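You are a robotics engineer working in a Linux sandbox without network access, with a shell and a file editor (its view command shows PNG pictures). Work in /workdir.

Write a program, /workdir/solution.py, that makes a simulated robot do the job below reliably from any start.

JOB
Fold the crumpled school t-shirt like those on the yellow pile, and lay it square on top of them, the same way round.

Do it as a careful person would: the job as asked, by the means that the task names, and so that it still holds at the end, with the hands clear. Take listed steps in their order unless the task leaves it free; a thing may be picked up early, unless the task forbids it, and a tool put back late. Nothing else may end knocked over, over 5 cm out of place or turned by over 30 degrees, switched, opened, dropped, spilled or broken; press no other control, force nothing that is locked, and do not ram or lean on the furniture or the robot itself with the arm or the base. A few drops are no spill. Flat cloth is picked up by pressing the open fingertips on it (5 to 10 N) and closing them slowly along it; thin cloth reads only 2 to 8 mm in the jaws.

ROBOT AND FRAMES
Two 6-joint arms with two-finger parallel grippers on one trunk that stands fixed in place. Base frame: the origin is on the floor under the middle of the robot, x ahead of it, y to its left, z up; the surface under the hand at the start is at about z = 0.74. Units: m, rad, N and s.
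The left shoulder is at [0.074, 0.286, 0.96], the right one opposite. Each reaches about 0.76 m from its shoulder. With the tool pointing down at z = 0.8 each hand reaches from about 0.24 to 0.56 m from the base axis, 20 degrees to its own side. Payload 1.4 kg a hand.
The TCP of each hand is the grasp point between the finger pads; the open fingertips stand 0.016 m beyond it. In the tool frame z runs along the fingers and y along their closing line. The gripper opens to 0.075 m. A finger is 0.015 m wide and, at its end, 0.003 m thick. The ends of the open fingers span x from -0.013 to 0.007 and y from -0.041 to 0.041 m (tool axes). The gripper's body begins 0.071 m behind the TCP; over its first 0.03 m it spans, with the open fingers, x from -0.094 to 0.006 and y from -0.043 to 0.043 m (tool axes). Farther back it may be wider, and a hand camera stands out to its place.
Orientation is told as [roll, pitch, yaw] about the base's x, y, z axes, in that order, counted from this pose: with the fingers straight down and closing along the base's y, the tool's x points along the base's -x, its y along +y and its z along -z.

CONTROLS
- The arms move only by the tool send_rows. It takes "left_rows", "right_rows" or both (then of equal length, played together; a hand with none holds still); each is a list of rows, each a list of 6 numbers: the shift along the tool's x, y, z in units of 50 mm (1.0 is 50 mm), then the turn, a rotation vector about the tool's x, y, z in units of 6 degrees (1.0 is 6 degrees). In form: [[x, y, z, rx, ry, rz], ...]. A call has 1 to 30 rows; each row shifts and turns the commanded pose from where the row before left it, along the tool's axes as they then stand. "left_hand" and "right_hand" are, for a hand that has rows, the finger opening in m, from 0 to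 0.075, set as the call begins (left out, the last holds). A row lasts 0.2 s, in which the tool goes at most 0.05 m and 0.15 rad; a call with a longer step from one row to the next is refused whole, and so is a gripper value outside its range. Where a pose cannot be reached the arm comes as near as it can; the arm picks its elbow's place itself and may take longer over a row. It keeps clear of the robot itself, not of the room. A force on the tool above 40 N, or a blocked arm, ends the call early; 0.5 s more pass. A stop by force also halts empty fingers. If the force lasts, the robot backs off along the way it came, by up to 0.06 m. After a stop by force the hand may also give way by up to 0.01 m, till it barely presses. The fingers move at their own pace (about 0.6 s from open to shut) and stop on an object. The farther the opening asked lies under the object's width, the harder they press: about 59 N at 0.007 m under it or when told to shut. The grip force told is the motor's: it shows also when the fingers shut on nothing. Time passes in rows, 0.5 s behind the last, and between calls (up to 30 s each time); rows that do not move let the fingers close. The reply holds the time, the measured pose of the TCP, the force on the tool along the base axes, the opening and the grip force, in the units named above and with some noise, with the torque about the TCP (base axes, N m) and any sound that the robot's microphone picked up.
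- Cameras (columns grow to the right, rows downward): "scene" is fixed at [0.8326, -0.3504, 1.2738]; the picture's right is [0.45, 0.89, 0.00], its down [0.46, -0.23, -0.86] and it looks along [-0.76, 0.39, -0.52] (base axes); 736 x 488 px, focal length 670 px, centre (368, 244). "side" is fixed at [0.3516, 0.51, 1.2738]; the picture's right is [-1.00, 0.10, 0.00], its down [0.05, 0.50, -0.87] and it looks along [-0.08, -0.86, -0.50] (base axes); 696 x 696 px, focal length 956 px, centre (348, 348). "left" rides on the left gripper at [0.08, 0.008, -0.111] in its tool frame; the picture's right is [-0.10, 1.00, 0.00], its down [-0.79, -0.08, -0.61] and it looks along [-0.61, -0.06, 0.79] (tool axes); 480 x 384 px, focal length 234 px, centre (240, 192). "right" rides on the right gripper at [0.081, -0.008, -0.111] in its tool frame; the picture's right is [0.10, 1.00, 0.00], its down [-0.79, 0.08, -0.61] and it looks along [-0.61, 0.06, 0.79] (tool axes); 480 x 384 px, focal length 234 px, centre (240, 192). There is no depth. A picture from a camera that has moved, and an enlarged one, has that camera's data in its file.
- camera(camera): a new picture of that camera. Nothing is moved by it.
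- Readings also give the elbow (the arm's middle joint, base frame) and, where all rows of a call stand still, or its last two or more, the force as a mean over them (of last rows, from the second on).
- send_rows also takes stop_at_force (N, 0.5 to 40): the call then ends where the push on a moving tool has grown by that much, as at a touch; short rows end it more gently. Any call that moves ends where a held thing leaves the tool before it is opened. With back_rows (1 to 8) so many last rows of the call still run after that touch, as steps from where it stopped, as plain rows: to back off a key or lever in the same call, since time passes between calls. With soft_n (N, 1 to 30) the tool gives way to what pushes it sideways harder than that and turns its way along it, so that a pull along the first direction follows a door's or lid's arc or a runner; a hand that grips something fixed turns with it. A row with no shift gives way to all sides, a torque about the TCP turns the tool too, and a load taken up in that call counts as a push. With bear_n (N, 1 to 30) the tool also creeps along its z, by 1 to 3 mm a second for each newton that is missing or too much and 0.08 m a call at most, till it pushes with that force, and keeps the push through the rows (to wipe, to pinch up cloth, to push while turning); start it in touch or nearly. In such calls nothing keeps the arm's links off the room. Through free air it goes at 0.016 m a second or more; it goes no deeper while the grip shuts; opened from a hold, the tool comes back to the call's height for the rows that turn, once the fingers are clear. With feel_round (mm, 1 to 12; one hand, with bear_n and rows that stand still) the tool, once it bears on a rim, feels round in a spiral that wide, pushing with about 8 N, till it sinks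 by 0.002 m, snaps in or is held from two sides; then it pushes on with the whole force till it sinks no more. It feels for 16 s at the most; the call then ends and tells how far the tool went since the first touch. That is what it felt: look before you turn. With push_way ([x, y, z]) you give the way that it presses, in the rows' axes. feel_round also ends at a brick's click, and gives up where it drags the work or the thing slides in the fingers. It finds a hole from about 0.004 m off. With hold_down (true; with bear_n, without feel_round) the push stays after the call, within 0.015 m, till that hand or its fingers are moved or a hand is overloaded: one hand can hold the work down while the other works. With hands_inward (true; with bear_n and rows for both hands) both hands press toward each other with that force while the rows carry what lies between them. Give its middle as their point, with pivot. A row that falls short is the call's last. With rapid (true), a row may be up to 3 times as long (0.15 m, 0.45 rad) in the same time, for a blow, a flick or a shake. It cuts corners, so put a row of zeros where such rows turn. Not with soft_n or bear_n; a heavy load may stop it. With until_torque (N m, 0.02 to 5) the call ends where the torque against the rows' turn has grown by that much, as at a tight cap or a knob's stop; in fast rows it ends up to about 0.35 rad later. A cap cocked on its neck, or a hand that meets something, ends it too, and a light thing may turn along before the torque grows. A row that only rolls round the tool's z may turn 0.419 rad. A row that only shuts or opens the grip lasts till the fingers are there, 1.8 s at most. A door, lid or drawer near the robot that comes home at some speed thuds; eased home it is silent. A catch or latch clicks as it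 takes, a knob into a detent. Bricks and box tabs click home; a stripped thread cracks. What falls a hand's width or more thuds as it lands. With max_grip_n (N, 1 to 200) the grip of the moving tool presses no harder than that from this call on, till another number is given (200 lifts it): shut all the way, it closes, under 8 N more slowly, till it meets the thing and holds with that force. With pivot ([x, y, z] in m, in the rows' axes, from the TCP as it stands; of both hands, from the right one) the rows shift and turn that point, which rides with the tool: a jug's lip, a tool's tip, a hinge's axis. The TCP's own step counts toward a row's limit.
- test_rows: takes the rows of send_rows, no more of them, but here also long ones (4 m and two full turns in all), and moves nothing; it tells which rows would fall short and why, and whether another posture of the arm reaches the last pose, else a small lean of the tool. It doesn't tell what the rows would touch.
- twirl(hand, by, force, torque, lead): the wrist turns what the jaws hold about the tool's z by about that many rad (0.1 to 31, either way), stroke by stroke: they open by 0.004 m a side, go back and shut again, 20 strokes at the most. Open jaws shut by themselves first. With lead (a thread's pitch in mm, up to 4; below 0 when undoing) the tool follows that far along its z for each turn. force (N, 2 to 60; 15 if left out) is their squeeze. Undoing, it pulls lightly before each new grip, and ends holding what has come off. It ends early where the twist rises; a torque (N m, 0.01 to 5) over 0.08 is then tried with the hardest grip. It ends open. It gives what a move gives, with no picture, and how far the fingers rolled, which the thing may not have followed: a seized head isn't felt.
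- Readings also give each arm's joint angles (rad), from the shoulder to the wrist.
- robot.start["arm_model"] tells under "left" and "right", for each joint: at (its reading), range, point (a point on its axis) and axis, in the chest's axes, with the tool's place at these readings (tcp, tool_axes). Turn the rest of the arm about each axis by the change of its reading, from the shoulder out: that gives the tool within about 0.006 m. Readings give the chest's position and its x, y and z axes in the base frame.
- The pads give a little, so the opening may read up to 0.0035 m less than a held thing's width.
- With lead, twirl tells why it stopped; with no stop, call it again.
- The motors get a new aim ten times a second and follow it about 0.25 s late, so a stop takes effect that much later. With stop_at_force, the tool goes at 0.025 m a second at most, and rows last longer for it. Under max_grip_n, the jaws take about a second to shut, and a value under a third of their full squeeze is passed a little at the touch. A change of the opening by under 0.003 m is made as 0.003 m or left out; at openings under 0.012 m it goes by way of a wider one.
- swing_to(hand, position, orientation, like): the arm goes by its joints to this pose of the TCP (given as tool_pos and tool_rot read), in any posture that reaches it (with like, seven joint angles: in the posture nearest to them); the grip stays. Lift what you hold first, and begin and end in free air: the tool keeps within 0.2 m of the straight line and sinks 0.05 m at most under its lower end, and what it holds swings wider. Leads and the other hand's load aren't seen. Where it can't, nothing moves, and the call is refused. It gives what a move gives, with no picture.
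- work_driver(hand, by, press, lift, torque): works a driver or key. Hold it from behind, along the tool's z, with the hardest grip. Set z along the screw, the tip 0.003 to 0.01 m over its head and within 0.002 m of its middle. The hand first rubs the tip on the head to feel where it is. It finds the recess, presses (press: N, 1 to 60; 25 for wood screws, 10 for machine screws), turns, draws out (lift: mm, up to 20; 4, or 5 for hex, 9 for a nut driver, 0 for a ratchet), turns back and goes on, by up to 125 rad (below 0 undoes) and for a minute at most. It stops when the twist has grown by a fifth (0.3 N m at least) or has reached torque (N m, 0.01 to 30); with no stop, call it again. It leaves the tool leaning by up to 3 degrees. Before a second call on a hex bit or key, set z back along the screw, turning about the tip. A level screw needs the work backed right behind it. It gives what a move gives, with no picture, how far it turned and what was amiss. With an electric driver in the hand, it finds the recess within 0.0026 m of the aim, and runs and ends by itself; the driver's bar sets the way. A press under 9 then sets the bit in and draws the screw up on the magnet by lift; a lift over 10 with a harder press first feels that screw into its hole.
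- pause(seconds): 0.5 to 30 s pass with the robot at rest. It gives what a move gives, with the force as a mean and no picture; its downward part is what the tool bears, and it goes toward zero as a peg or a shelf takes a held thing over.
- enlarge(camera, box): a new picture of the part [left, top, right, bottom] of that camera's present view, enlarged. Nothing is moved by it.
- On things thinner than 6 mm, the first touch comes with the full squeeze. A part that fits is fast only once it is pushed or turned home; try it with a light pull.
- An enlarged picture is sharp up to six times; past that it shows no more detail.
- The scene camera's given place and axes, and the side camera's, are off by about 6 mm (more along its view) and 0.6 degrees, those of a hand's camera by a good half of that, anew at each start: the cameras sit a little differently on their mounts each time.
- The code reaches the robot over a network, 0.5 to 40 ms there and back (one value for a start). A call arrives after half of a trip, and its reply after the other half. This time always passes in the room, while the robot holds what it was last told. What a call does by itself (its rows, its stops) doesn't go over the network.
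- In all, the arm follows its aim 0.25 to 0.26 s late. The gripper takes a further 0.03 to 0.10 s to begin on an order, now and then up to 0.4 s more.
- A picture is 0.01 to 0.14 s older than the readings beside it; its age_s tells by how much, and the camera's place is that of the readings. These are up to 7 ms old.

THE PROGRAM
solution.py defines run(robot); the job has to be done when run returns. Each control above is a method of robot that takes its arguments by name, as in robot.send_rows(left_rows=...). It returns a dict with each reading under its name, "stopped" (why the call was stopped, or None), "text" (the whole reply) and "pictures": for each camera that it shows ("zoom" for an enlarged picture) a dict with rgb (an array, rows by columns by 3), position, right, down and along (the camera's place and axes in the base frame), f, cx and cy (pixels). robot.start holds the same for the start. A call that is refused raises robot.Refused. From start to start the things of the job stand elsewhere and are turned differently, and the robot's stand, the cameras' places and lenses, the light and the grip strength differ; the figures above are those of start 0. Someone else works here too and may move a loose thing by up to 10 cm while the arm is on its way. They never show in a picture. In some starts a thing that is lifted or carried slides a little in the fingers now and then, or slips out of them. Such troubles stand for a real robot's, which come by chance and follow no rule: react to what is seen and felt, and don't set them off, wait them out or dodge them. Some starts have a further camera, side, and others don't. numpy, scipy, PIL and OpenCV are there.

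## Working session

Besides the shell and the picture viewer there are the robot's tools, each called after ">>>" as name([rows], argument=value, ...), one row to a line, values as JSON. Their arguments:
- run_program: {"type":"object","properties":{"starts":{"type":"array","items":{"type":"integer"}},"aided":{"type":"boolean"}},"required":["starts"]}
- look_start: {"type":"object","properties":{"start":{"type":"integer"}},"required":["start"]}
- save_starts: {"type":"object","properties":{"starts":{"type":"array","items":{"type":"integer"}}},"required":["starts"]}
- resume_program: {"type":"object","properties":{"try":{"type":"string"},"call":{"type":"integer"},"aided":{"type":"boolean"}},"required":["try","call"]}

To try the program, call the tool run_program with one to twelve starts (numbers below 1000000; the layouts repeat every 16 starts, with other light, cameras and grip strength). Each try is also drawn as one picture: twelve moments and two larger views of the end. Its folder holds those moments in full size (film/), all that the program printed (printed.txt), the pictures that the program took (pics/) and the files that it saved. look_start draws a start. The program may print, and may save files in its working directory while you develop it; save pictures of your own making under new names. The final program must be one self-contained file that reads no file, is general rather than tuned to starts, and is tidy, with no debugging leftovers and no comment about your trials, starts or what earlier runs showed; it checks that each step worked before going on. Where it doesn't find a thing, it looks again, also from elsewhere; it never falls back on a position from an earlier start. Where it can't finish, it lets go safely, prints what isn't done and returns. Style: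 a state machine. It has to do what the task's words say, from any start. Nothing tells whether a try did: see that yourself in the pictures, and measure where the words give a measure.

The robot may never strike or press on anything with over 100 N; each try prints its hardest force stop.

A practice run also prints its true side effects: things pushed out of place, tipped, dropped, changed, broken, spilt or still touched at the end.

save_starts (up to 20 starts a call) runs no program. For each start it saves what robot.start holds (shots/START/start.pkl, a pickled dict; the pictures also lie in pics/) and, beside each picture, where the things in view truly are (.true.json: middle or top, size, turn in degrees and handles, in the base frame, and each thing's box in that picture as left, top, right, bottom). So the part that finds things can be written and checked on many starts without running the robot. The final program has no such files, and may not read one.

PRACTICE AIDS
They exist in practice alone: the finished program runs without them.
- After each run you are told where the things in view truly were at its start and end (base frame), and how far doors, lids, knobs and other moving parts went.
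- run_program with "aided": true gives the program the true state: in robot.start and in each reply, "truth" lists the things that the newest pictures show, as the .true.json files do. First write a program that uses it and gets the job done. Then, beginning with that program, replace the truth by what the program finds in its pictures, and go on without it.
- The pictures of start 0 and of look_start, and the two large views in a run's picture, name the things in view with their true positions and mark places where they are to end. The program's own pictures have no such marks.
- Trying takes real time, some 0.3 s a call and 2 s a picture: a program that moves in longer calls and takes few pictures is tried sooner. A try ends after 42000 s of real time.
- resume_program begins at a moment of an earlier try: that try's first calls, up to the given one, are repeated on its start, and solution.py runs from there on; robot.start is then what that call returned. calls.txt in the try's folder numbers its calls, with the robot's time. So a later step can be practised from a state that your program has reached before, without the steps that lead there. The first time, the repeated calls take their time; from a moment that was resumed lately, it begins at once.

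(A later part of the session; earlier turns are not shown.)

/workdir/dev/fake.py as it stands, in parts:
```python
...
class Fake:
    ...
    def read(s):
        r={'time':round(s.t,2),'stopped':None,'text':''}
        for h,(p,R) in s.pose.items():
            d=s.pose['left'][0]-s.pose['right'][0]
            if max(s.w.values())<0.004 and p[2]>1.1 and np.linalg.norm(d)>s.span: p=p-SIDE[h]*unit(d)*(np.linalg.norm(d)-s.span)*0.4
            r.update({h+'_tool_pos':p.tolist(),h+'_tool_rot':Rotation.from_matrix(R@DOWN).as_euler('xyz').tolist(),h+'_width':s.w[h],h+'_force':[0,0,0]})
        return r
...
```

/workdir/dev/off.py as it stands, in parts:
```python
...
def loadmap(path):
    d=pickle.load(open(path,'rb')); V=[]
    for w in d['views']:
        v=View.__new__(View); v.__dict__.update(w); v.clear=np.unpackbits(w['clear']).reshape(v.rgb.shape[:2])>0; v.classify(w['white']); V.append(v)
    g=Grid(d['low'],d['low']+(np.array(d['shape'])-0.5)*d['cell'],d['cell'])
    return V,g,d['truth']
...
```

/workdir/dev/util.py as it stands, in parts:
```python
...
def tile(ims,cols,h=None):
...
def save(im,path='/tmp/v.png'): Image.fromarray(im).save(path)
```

View /tmp/v.png

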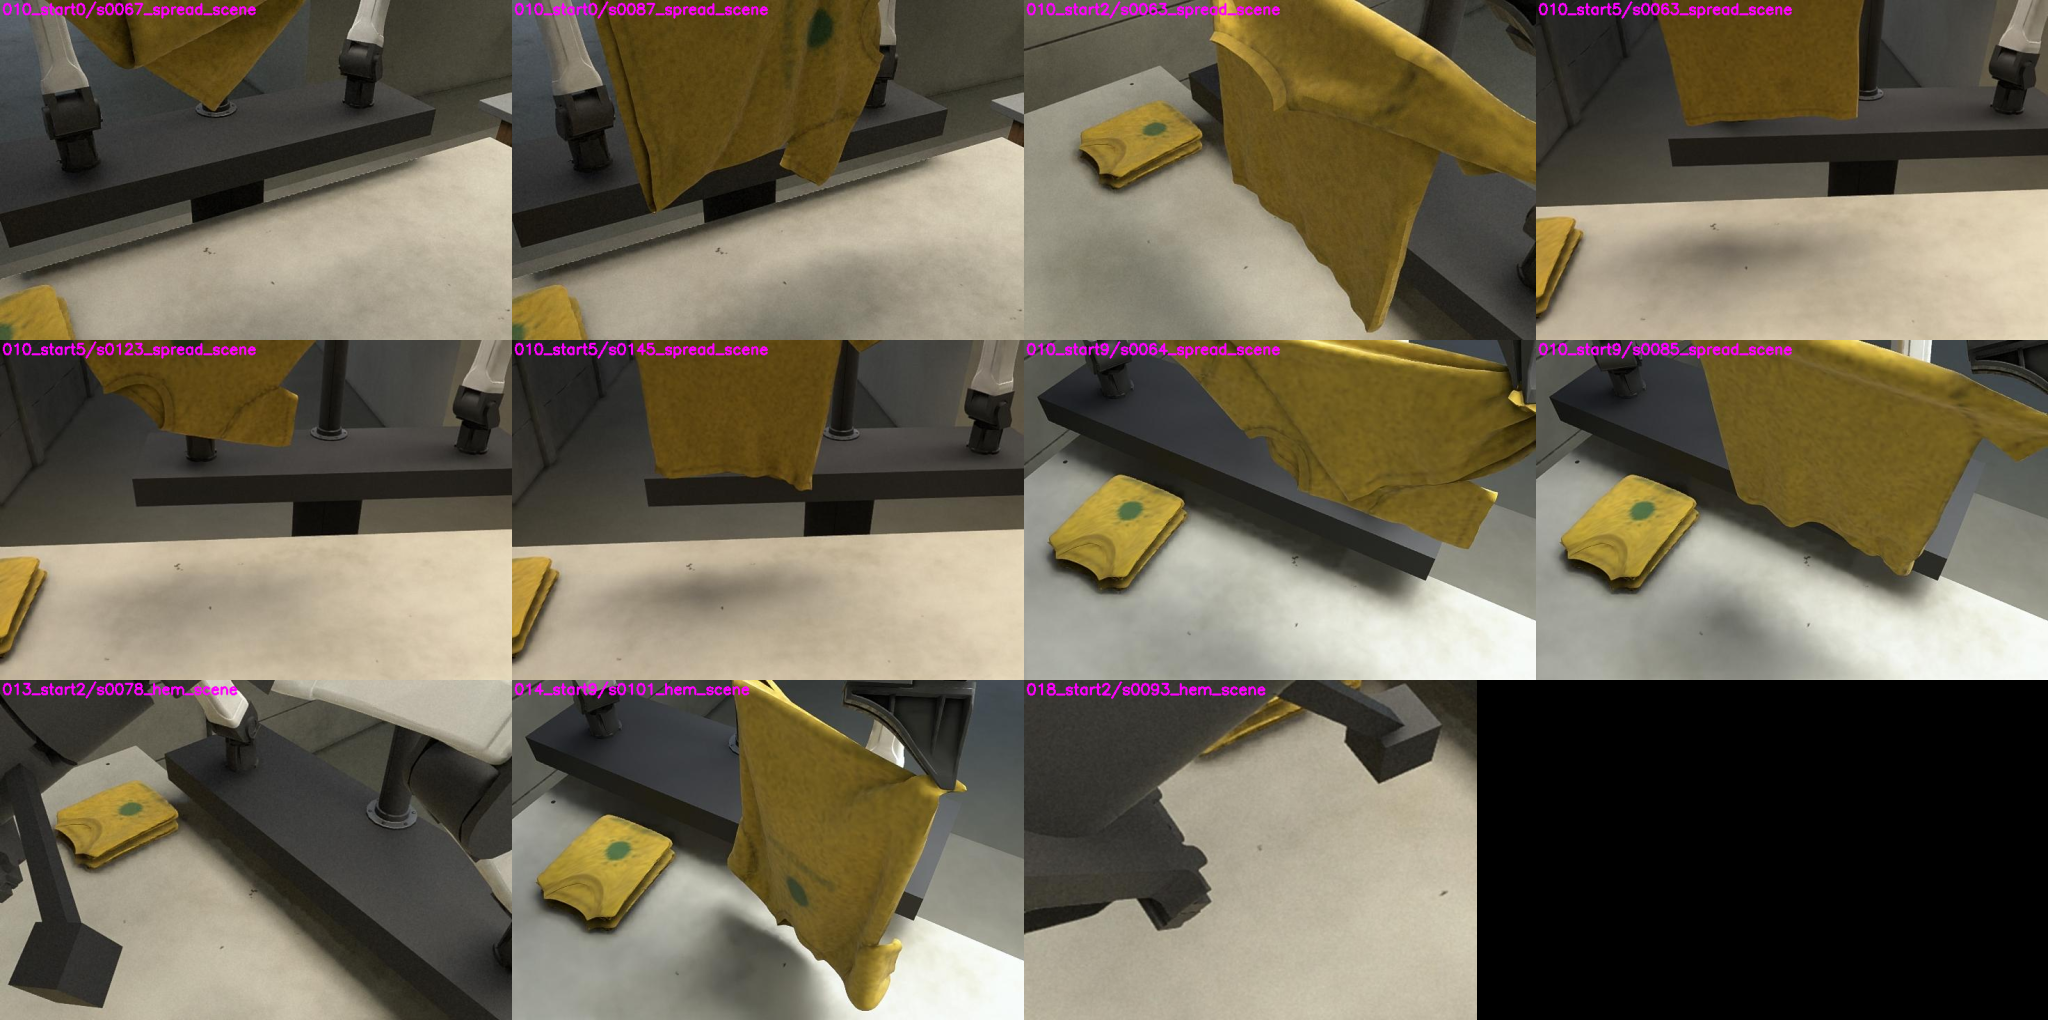

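```bash
cd /workdir; cat > /tmp/cal3.py <<'E'
exec(open('/workdir/dev/off.py').read())
import os
for f in ['010_start5/m0070_stock','010_start5/m0030_heap','010_start5/m0027_pile','009_start7/m0127_hems','009_start7/m0113_sleeves','009_start3/m0130_sleeves','009_start3/m0148_hems','010_start5/m0027_survey']:
    for v in loadmap('/workdir/runs/'+f+'.pkl')[0]:
        p,R=v.read; print(f,v.hand,(R.T@(v.given[0]-p)*1000).round(1),np.degrees(Rotation.from_matrix(v.given[1]@R).as_rotvec()).round(2))
L=pickle.load(open(f'/workdir/runs/008_start5/log.pkl','rb')); print([ (l[0],list(l[2])[:8]) for l in L[:4]])
E
python3 /tmp/cal3.py; grep -n "camera" runs/010_start5/calls.txt | head -5; sed -n 66,72p runs/010_start5/calls.txt | cut -c1-200; grep -n "   6[78] " runs/010_start5/log.txt | cut -c1-300;  grep -n " 68 \| 69 " runs/010_start5/log.txt | cut -c1-300
```

```text
010_start5/m0070_stock left [  80.     8.3 -111.3] [ 28.39  31.41 -91.69]
010_start5/m0070_stock right [  80.    -8.8 -110.5] [ 30.39  27.91 -81.04]
010_start5/m0030_heap left [  81.8    8.2 -111. ] [ 28.54  31.38 -91.72]
010_start5/m0030_heap right [  80.5   -7.  -110.9] [ 30.68  27.73 -81.15]
010_start5/m0027_pile right [  80.8   -6.9 -110.6] [ 30.66  27.76 -81.  ]
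010_start5/m0027_pile right [  81.1   -7.2 -110.6] [ 30.63  27.71 -81.04]
010_start5/m0027_pile right [  81.2   -8.  -110.6] [ 30.64  27.62 -81.07]
009_start7/m0127_hems left [  81.5    8.5 -111.3] [ 28.31  31.52 -91.78]
009_start7/m0127_hems right [  80.2   -8.7 -110.1] [ 30.61  27.94 -80.97]
009_start7/m0113_sleeves left [  81.8    8.1 -111.3] [ 28.34  31.43 -91.83]
009_start7/m0113_sleeves right [  80.    -8.5 -110.7] [ 30.61  27.82 -81.18]
009_start3/m0130_sleeves left [  81.     7.6 -111.9] [ 28.44  31.38 -91.83]
009_start3/m0130_sleeves right [  79.5   -8.5 -111.1] [ 30.61  27.71 -81.12]
009_start3/m0148_hems left [  81.     7.9 -111.6] [ 28.39  31.4  -91.76]
009_start3/m0148_hems right [  79.7   -8.7 -111.1] [ 30.6   27.77 -81.12]
010_start5/m0027_survey left [  81.     7.4 -111.8] [ 28.38  31.24 -91.75]
010_start5/m0027_survey right [  81.2   -8.1 -110.8] [ 30.54  27.61 -81.05]
010_start5/m0027_survey left [  81.4    8.1 -111.7] [ 28.44  31.28 -91.7 ]
010_start5/m0027_survey right [  80.5   -8.6 -110.7] [ 30.48  27.66 -81.11]
010_start5/m0027_survey left [  81.2    6.9 -111.7] [ 28.5   31.27 -91.67]
010_start5/m0027_survey right [  81.5   -8.  -111.2] [ 30.58  27.63 -81.09]
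010_start5/m0027_survey left [  80.3    7.1 -111.2] [ 28.41  31.37 -91.74]
010_start5/m0027_survey right [  80.7   -7.1 -111.1] [ 30.63  27.59 -81.  ]
010_start5/m0027_survey left [  81.1    8.1 -111.6] [ 28.49  31.27 -91.74]
010_start5/m0027_survey right [  80.7   -8.4 -110.9] [ 30.47  27.69 -81.07]
010_start5/m0027_survey left [  81.3    8.4 -111.2] [ 28.43  31.28 -91.74]
010_start5/m0027_survey right [  80.5   -8.8 -110.6] [ 30.55  27.74 -81.09]
010_start5/m0027_survey left [  81.5    8.4 -111.7] [ 28.41  31.28 -91.73]
010_start5/m0027_survey right [  80.8   -8.7 -110.9] [ 30.46  27.64 -81.05]
[('scene', ['stopped', 'time', 'left_tool_pos', 'left_tool_rot', 'left_force', 'left_torque', 'left_width', 'left_finger_force']), ('side', ['stopped', 'time', 'left_tool_pos', 'left_tool_rot', 'left_force', 'left_torque', 'left_width', 'left_finger_force']), ('left', ['stopped', 'time', 'left_tool_pos', 'left_tool_rot', 'left_force', 'left_torque', 'left_width', 'left_finger_force']), ('right', ['stopped', 'time', 'left_tool_pos', 'left_tool_rot', 'left_force', 'left_torque', 'left_width', 'left_finger_force'])]
2:2 1.6 s camera
3:3 1.6 s camera
5:5 3.4 s camera
6:6 3.4 s camera
8:8 4.9 s camera
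66 90.3 s send_rows
67 91.5 s send_rows
68 93.8 s send_rows
69 93.8 s camera
70 93.9 s camera
71 96.7 s send_rows
72 97.8 s send_rows
54:   67 91.5s dt1.2 real19 l n3 tip[ 0.649 -0.016  0.851] lag[5. 1. 1.] F[-0.9, 0.4, -0.7] w0.0303 | r n3 tip[ 0.643 -0.474  0.849] lag[ 0. -2. -1.] F[7.5, -3.6, -0.6] w0.0303 [] 
55:   68 93.8s dt2.3 real6 l n8 tip[ 0.406 -0.009  1.206] lag[1. 2. 1.] F[-0.6, 0.4, -2.3] w0.0751 | r n8 tip[ 0.431 -0.188  1.107] lag[ 3. -0.  4.] F[0.8, 0.2, 2.1] w0.0745 ['rapid', 'right_hand', 'left_hand'] 
55:   68 93.8s dt2.3 real6 l n8 tip[ 0.406 -0.009  1.206] lag[1. 2. 1.] F[-0.6, 0.4, -2.3] w0.0751 | r n8 tip[ 0.431 -0.188  1.107] lag[ 3. -0.  4.] F[0.8, 0.2, 2.1] w0.0745 ['rapid', 'right_hand', 'left_hand'] 
```

```bash
cd /workdir; for f in 010_start5/pics/070_right 010_start5/pics/069_left 010_start5/pics/030_right 009_start7/pics/127_right 009_start7/pics/113_right 009_start7/pics/141_right 009_start7/pics/099_right 009_start3/pics/129_left 009_start3/pics/111_left 009_start3/pics/070_left 009_start3/pics/147_left 009_start4/pics/122_right; do echo $f $(python3 -c "import json;print(json.load(open('runs/$f.json'))['age_s'])"); done; grep "   125 \|   111 \|   139 " runs/009_start7/log.txt | cut -c1-250; python3 - <<'E'
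import sys,glob; sys.path.insert(0,'/workdir/dev')
from util import *
fs=['runs/009_start7/pics/113_right.png','runs/009_start7/pics/127_right.png','runs/010_start5/pics/070_right.png','runs/009_start3/pics/129_left.png']
save(tile([np.array(Image.open(f).convert('RGB')) for f in fs],4,384))
E
```

```text
010_start5/pics/070_right
010_start5/pics/069_left
010_start5/pics/030_right
009_start7/pics/127_right
009_start7/pics/113_right
009_start7/pics/141_right
009_start7/pics/099_right
009_start3/pics/129_left
009_start3/pics/111_left
009_start3/pics/070_left
009_start3/pics/147_left
009_start4/pics/122_right
   111 181.4s dt3.6 real9 l n14 tip[0.347 0.127 1.154] lag[ 1. -2. -2.] F[-0.7, 1.0, -1.7] w0.0748 | r n14 tip[ 0.316 -0.18   1.15 ] lag[ 1. -1. -1.] F[1.5, 1.0, 1.3] w0.075 ['rapid', 'left_hand', 'right_hand'] 
   125 208.1s dt2.3 real12 l n8 tip[0.343 0.133 1.154] lag[-2.  2. -2.] F[-0.1, -0.4, 1.2] w0.0748 | r n8 tip[ 0.317 -0.177  1.148] lag[ 2.  1. -3.] F[-1.1, 2.6, 2.7] w0.075 ['rapid', 'left_hand', 'right_hand'] 
   139 238.4s dt2.4 real5 l n8 tip[0.347 0.13  1.155] lag[ 0.  0. -1.] F[-0.1, -0.3, -1.3] w0.0748 | r n8 tip[ 0.316 -0.179  1.154] lag[ 2. -0.  1.] F[-0.1, -0.3, -1.8] w0.075 ['rapid', 'left_hand', 'right_hand'] Traceback (most recent call last):
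  File "<string>", line 1, in <module>
    import json;print(json.load(open('runs/010_start5/pics/070_right.json'))['age_s'])
                                ~~~~^^^^^^^^^^^^^^^^^^^^^^^^^^^^^^^^^^^^^^^
FileNotFoundError: [Errno 2] No such file or directory: 'runs/010_start5/pics/070_right.json'
Traceback (most recent call last):
  File "<string>", line 1, in <module>
    import json;print(json.load(open('runs/010_start5/pics/069_left.json'))['age_s'])
                                ~~~~^^^^^^^^^^^^^^^^^^^^^^^^^^^^^^^^^^^^^^
FileNotFoundError: [Errno 2] No such file or directory: 'runs/010_start5/pics/069_left.json'
Traceback (most recent call last):
  File "<string>", line 1, in <module>
    import json;print(json.load(open('runs/010_start5/pics/030_right.json'))['age_s'])
                                ~~~~^^^^^^^^^^^^^^^^^^^^^^^^^^^^^^^^^^^^^^^
FileNotFoundError: [Errno 2] No such file or directory: 'runs/010_start5/pics/030_right.json'
Traceback (most recent call last):
  File "<string>", line 1, in <module>
    import json;print(json.load(open('runs/009_start7/pics/127_right.json'))['age_s'])
                                ~~~~^^^^^^^^^^^^^^^^^^^^^^^^^^^^^^^^^^^^^^^
FileNotFoundError: [Errno 2] No such file or directory: 'runs/009_start7/pics/127_right.json'
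Traceback (most recent call last):
  File "<string>", line 1, in <module>
    import json;print(json.load(open('runs/009_start7/pics/113_right.json'))['age_s'])
                                ~~~~^^^^^^^^^^^^^^^^^^^^^^^^^^^^^^^^^^^^^^^
FileNotFoundError: [Errno 2] No such file or directory: 'runs/009_start7/pics/113_right.json'
Traceback (most recent call last):
  File "<string>", line 1, in <module>
    import json;print(json.load(open('runs/009_start7/pics/141_right.json'))['age_s'])
                                ~~~~^^^^^^^^^^^^^^^^^^^^^^^^^^^^^^^^^^^^^^^
FileNotFoundError: [Errno 2] No such file or directory: 'runs/009_start7/pics/141_right.json'
Traceback (most recent call last):
  File "<string>", line 1, in <module>
    import json;print(json.load(open('runs/009_start7/pics/099_right.json'))['age_s'])
                                ~~~~^^^^^^^^^^^^^^^^^^^^^^^^^^^^^^^^^^^^^^^
FileNotFoundError: [Errno 2] No such file or directory: 'runs/009_start7/pics/099_right.json'
Traceback (most recent call last):
  File "<string>", line 1, in <module>
    import json;print(json.load(open('runs/009_start3/pics/129_left.json'))['age_s'])
                                ~~~~^^^^^^^^^^^^^^^^^^^^^^^^^^^^^^^^^^^^^^
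FileNotFoundError: [Errno 2] No such file or directory: 'runs/009_start3/pics/129_left.json'
Traceback (most recent call last):
  File "<string>", line 1, in <module>
    import json;print(json.load(open('runs/009_start3/pics/111_left.json'))['age_s'])
                                ~~~~^^^^^^^^^^^^^^^^^^^^^^^^^^^^^^^^^^^^^^
FileNotFoundError: [Errno 2] No such file or directory: 'runs/009_start3/pics/111_left.json'
Traceback (most recent call last):
  File "<string>", line 1, in <module>
    import json;print(json.load(open('runs/009_start3/pics/070_left.json'))['age_s'])
                                ~~~~^^^^^^^^^^^^^^^^^^^^^^^^^^^^^^^^^^^^^^
FileNotFoundError: [Errno 2] No such file or directory: 'runs/009_start3/pics/070_left.json'
Traceback (most recent call last):
  File "<string>", line 1, in <module>
    import json;print(json.load(open('runs/009_start3/pics/147_left.json'))['age_s'])
                                ~~~~^^^^^^^^^^^^^^^^^^^^^^^^^^^^^^^^^^^^^^
FileNotFoundError: [Errno 2] No such file or directory: 'runs/009_start3/pics/147_left.json'
Traceback (most recent call last):
  File "<string>", line 1, in <module>
    import json;print(json.load(open('runs/009_start4/pics/122_right.json'))['age_s'])
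                                ~~~~^^^^^^^^^^^^^^^^^^^^^^^^^^^^^^^^^^^^^^^
FileNotFoundError: [Errno 2] No such file or directory: 'runs/009_start4/pics/122_right.json'
Traceback (most recent call last):
  File "<stdin>", line 4, in <module>
FileNotFoundError: [Errno 2] No such file or directory: 'runs/009_start7/pics/113_right.png'
```

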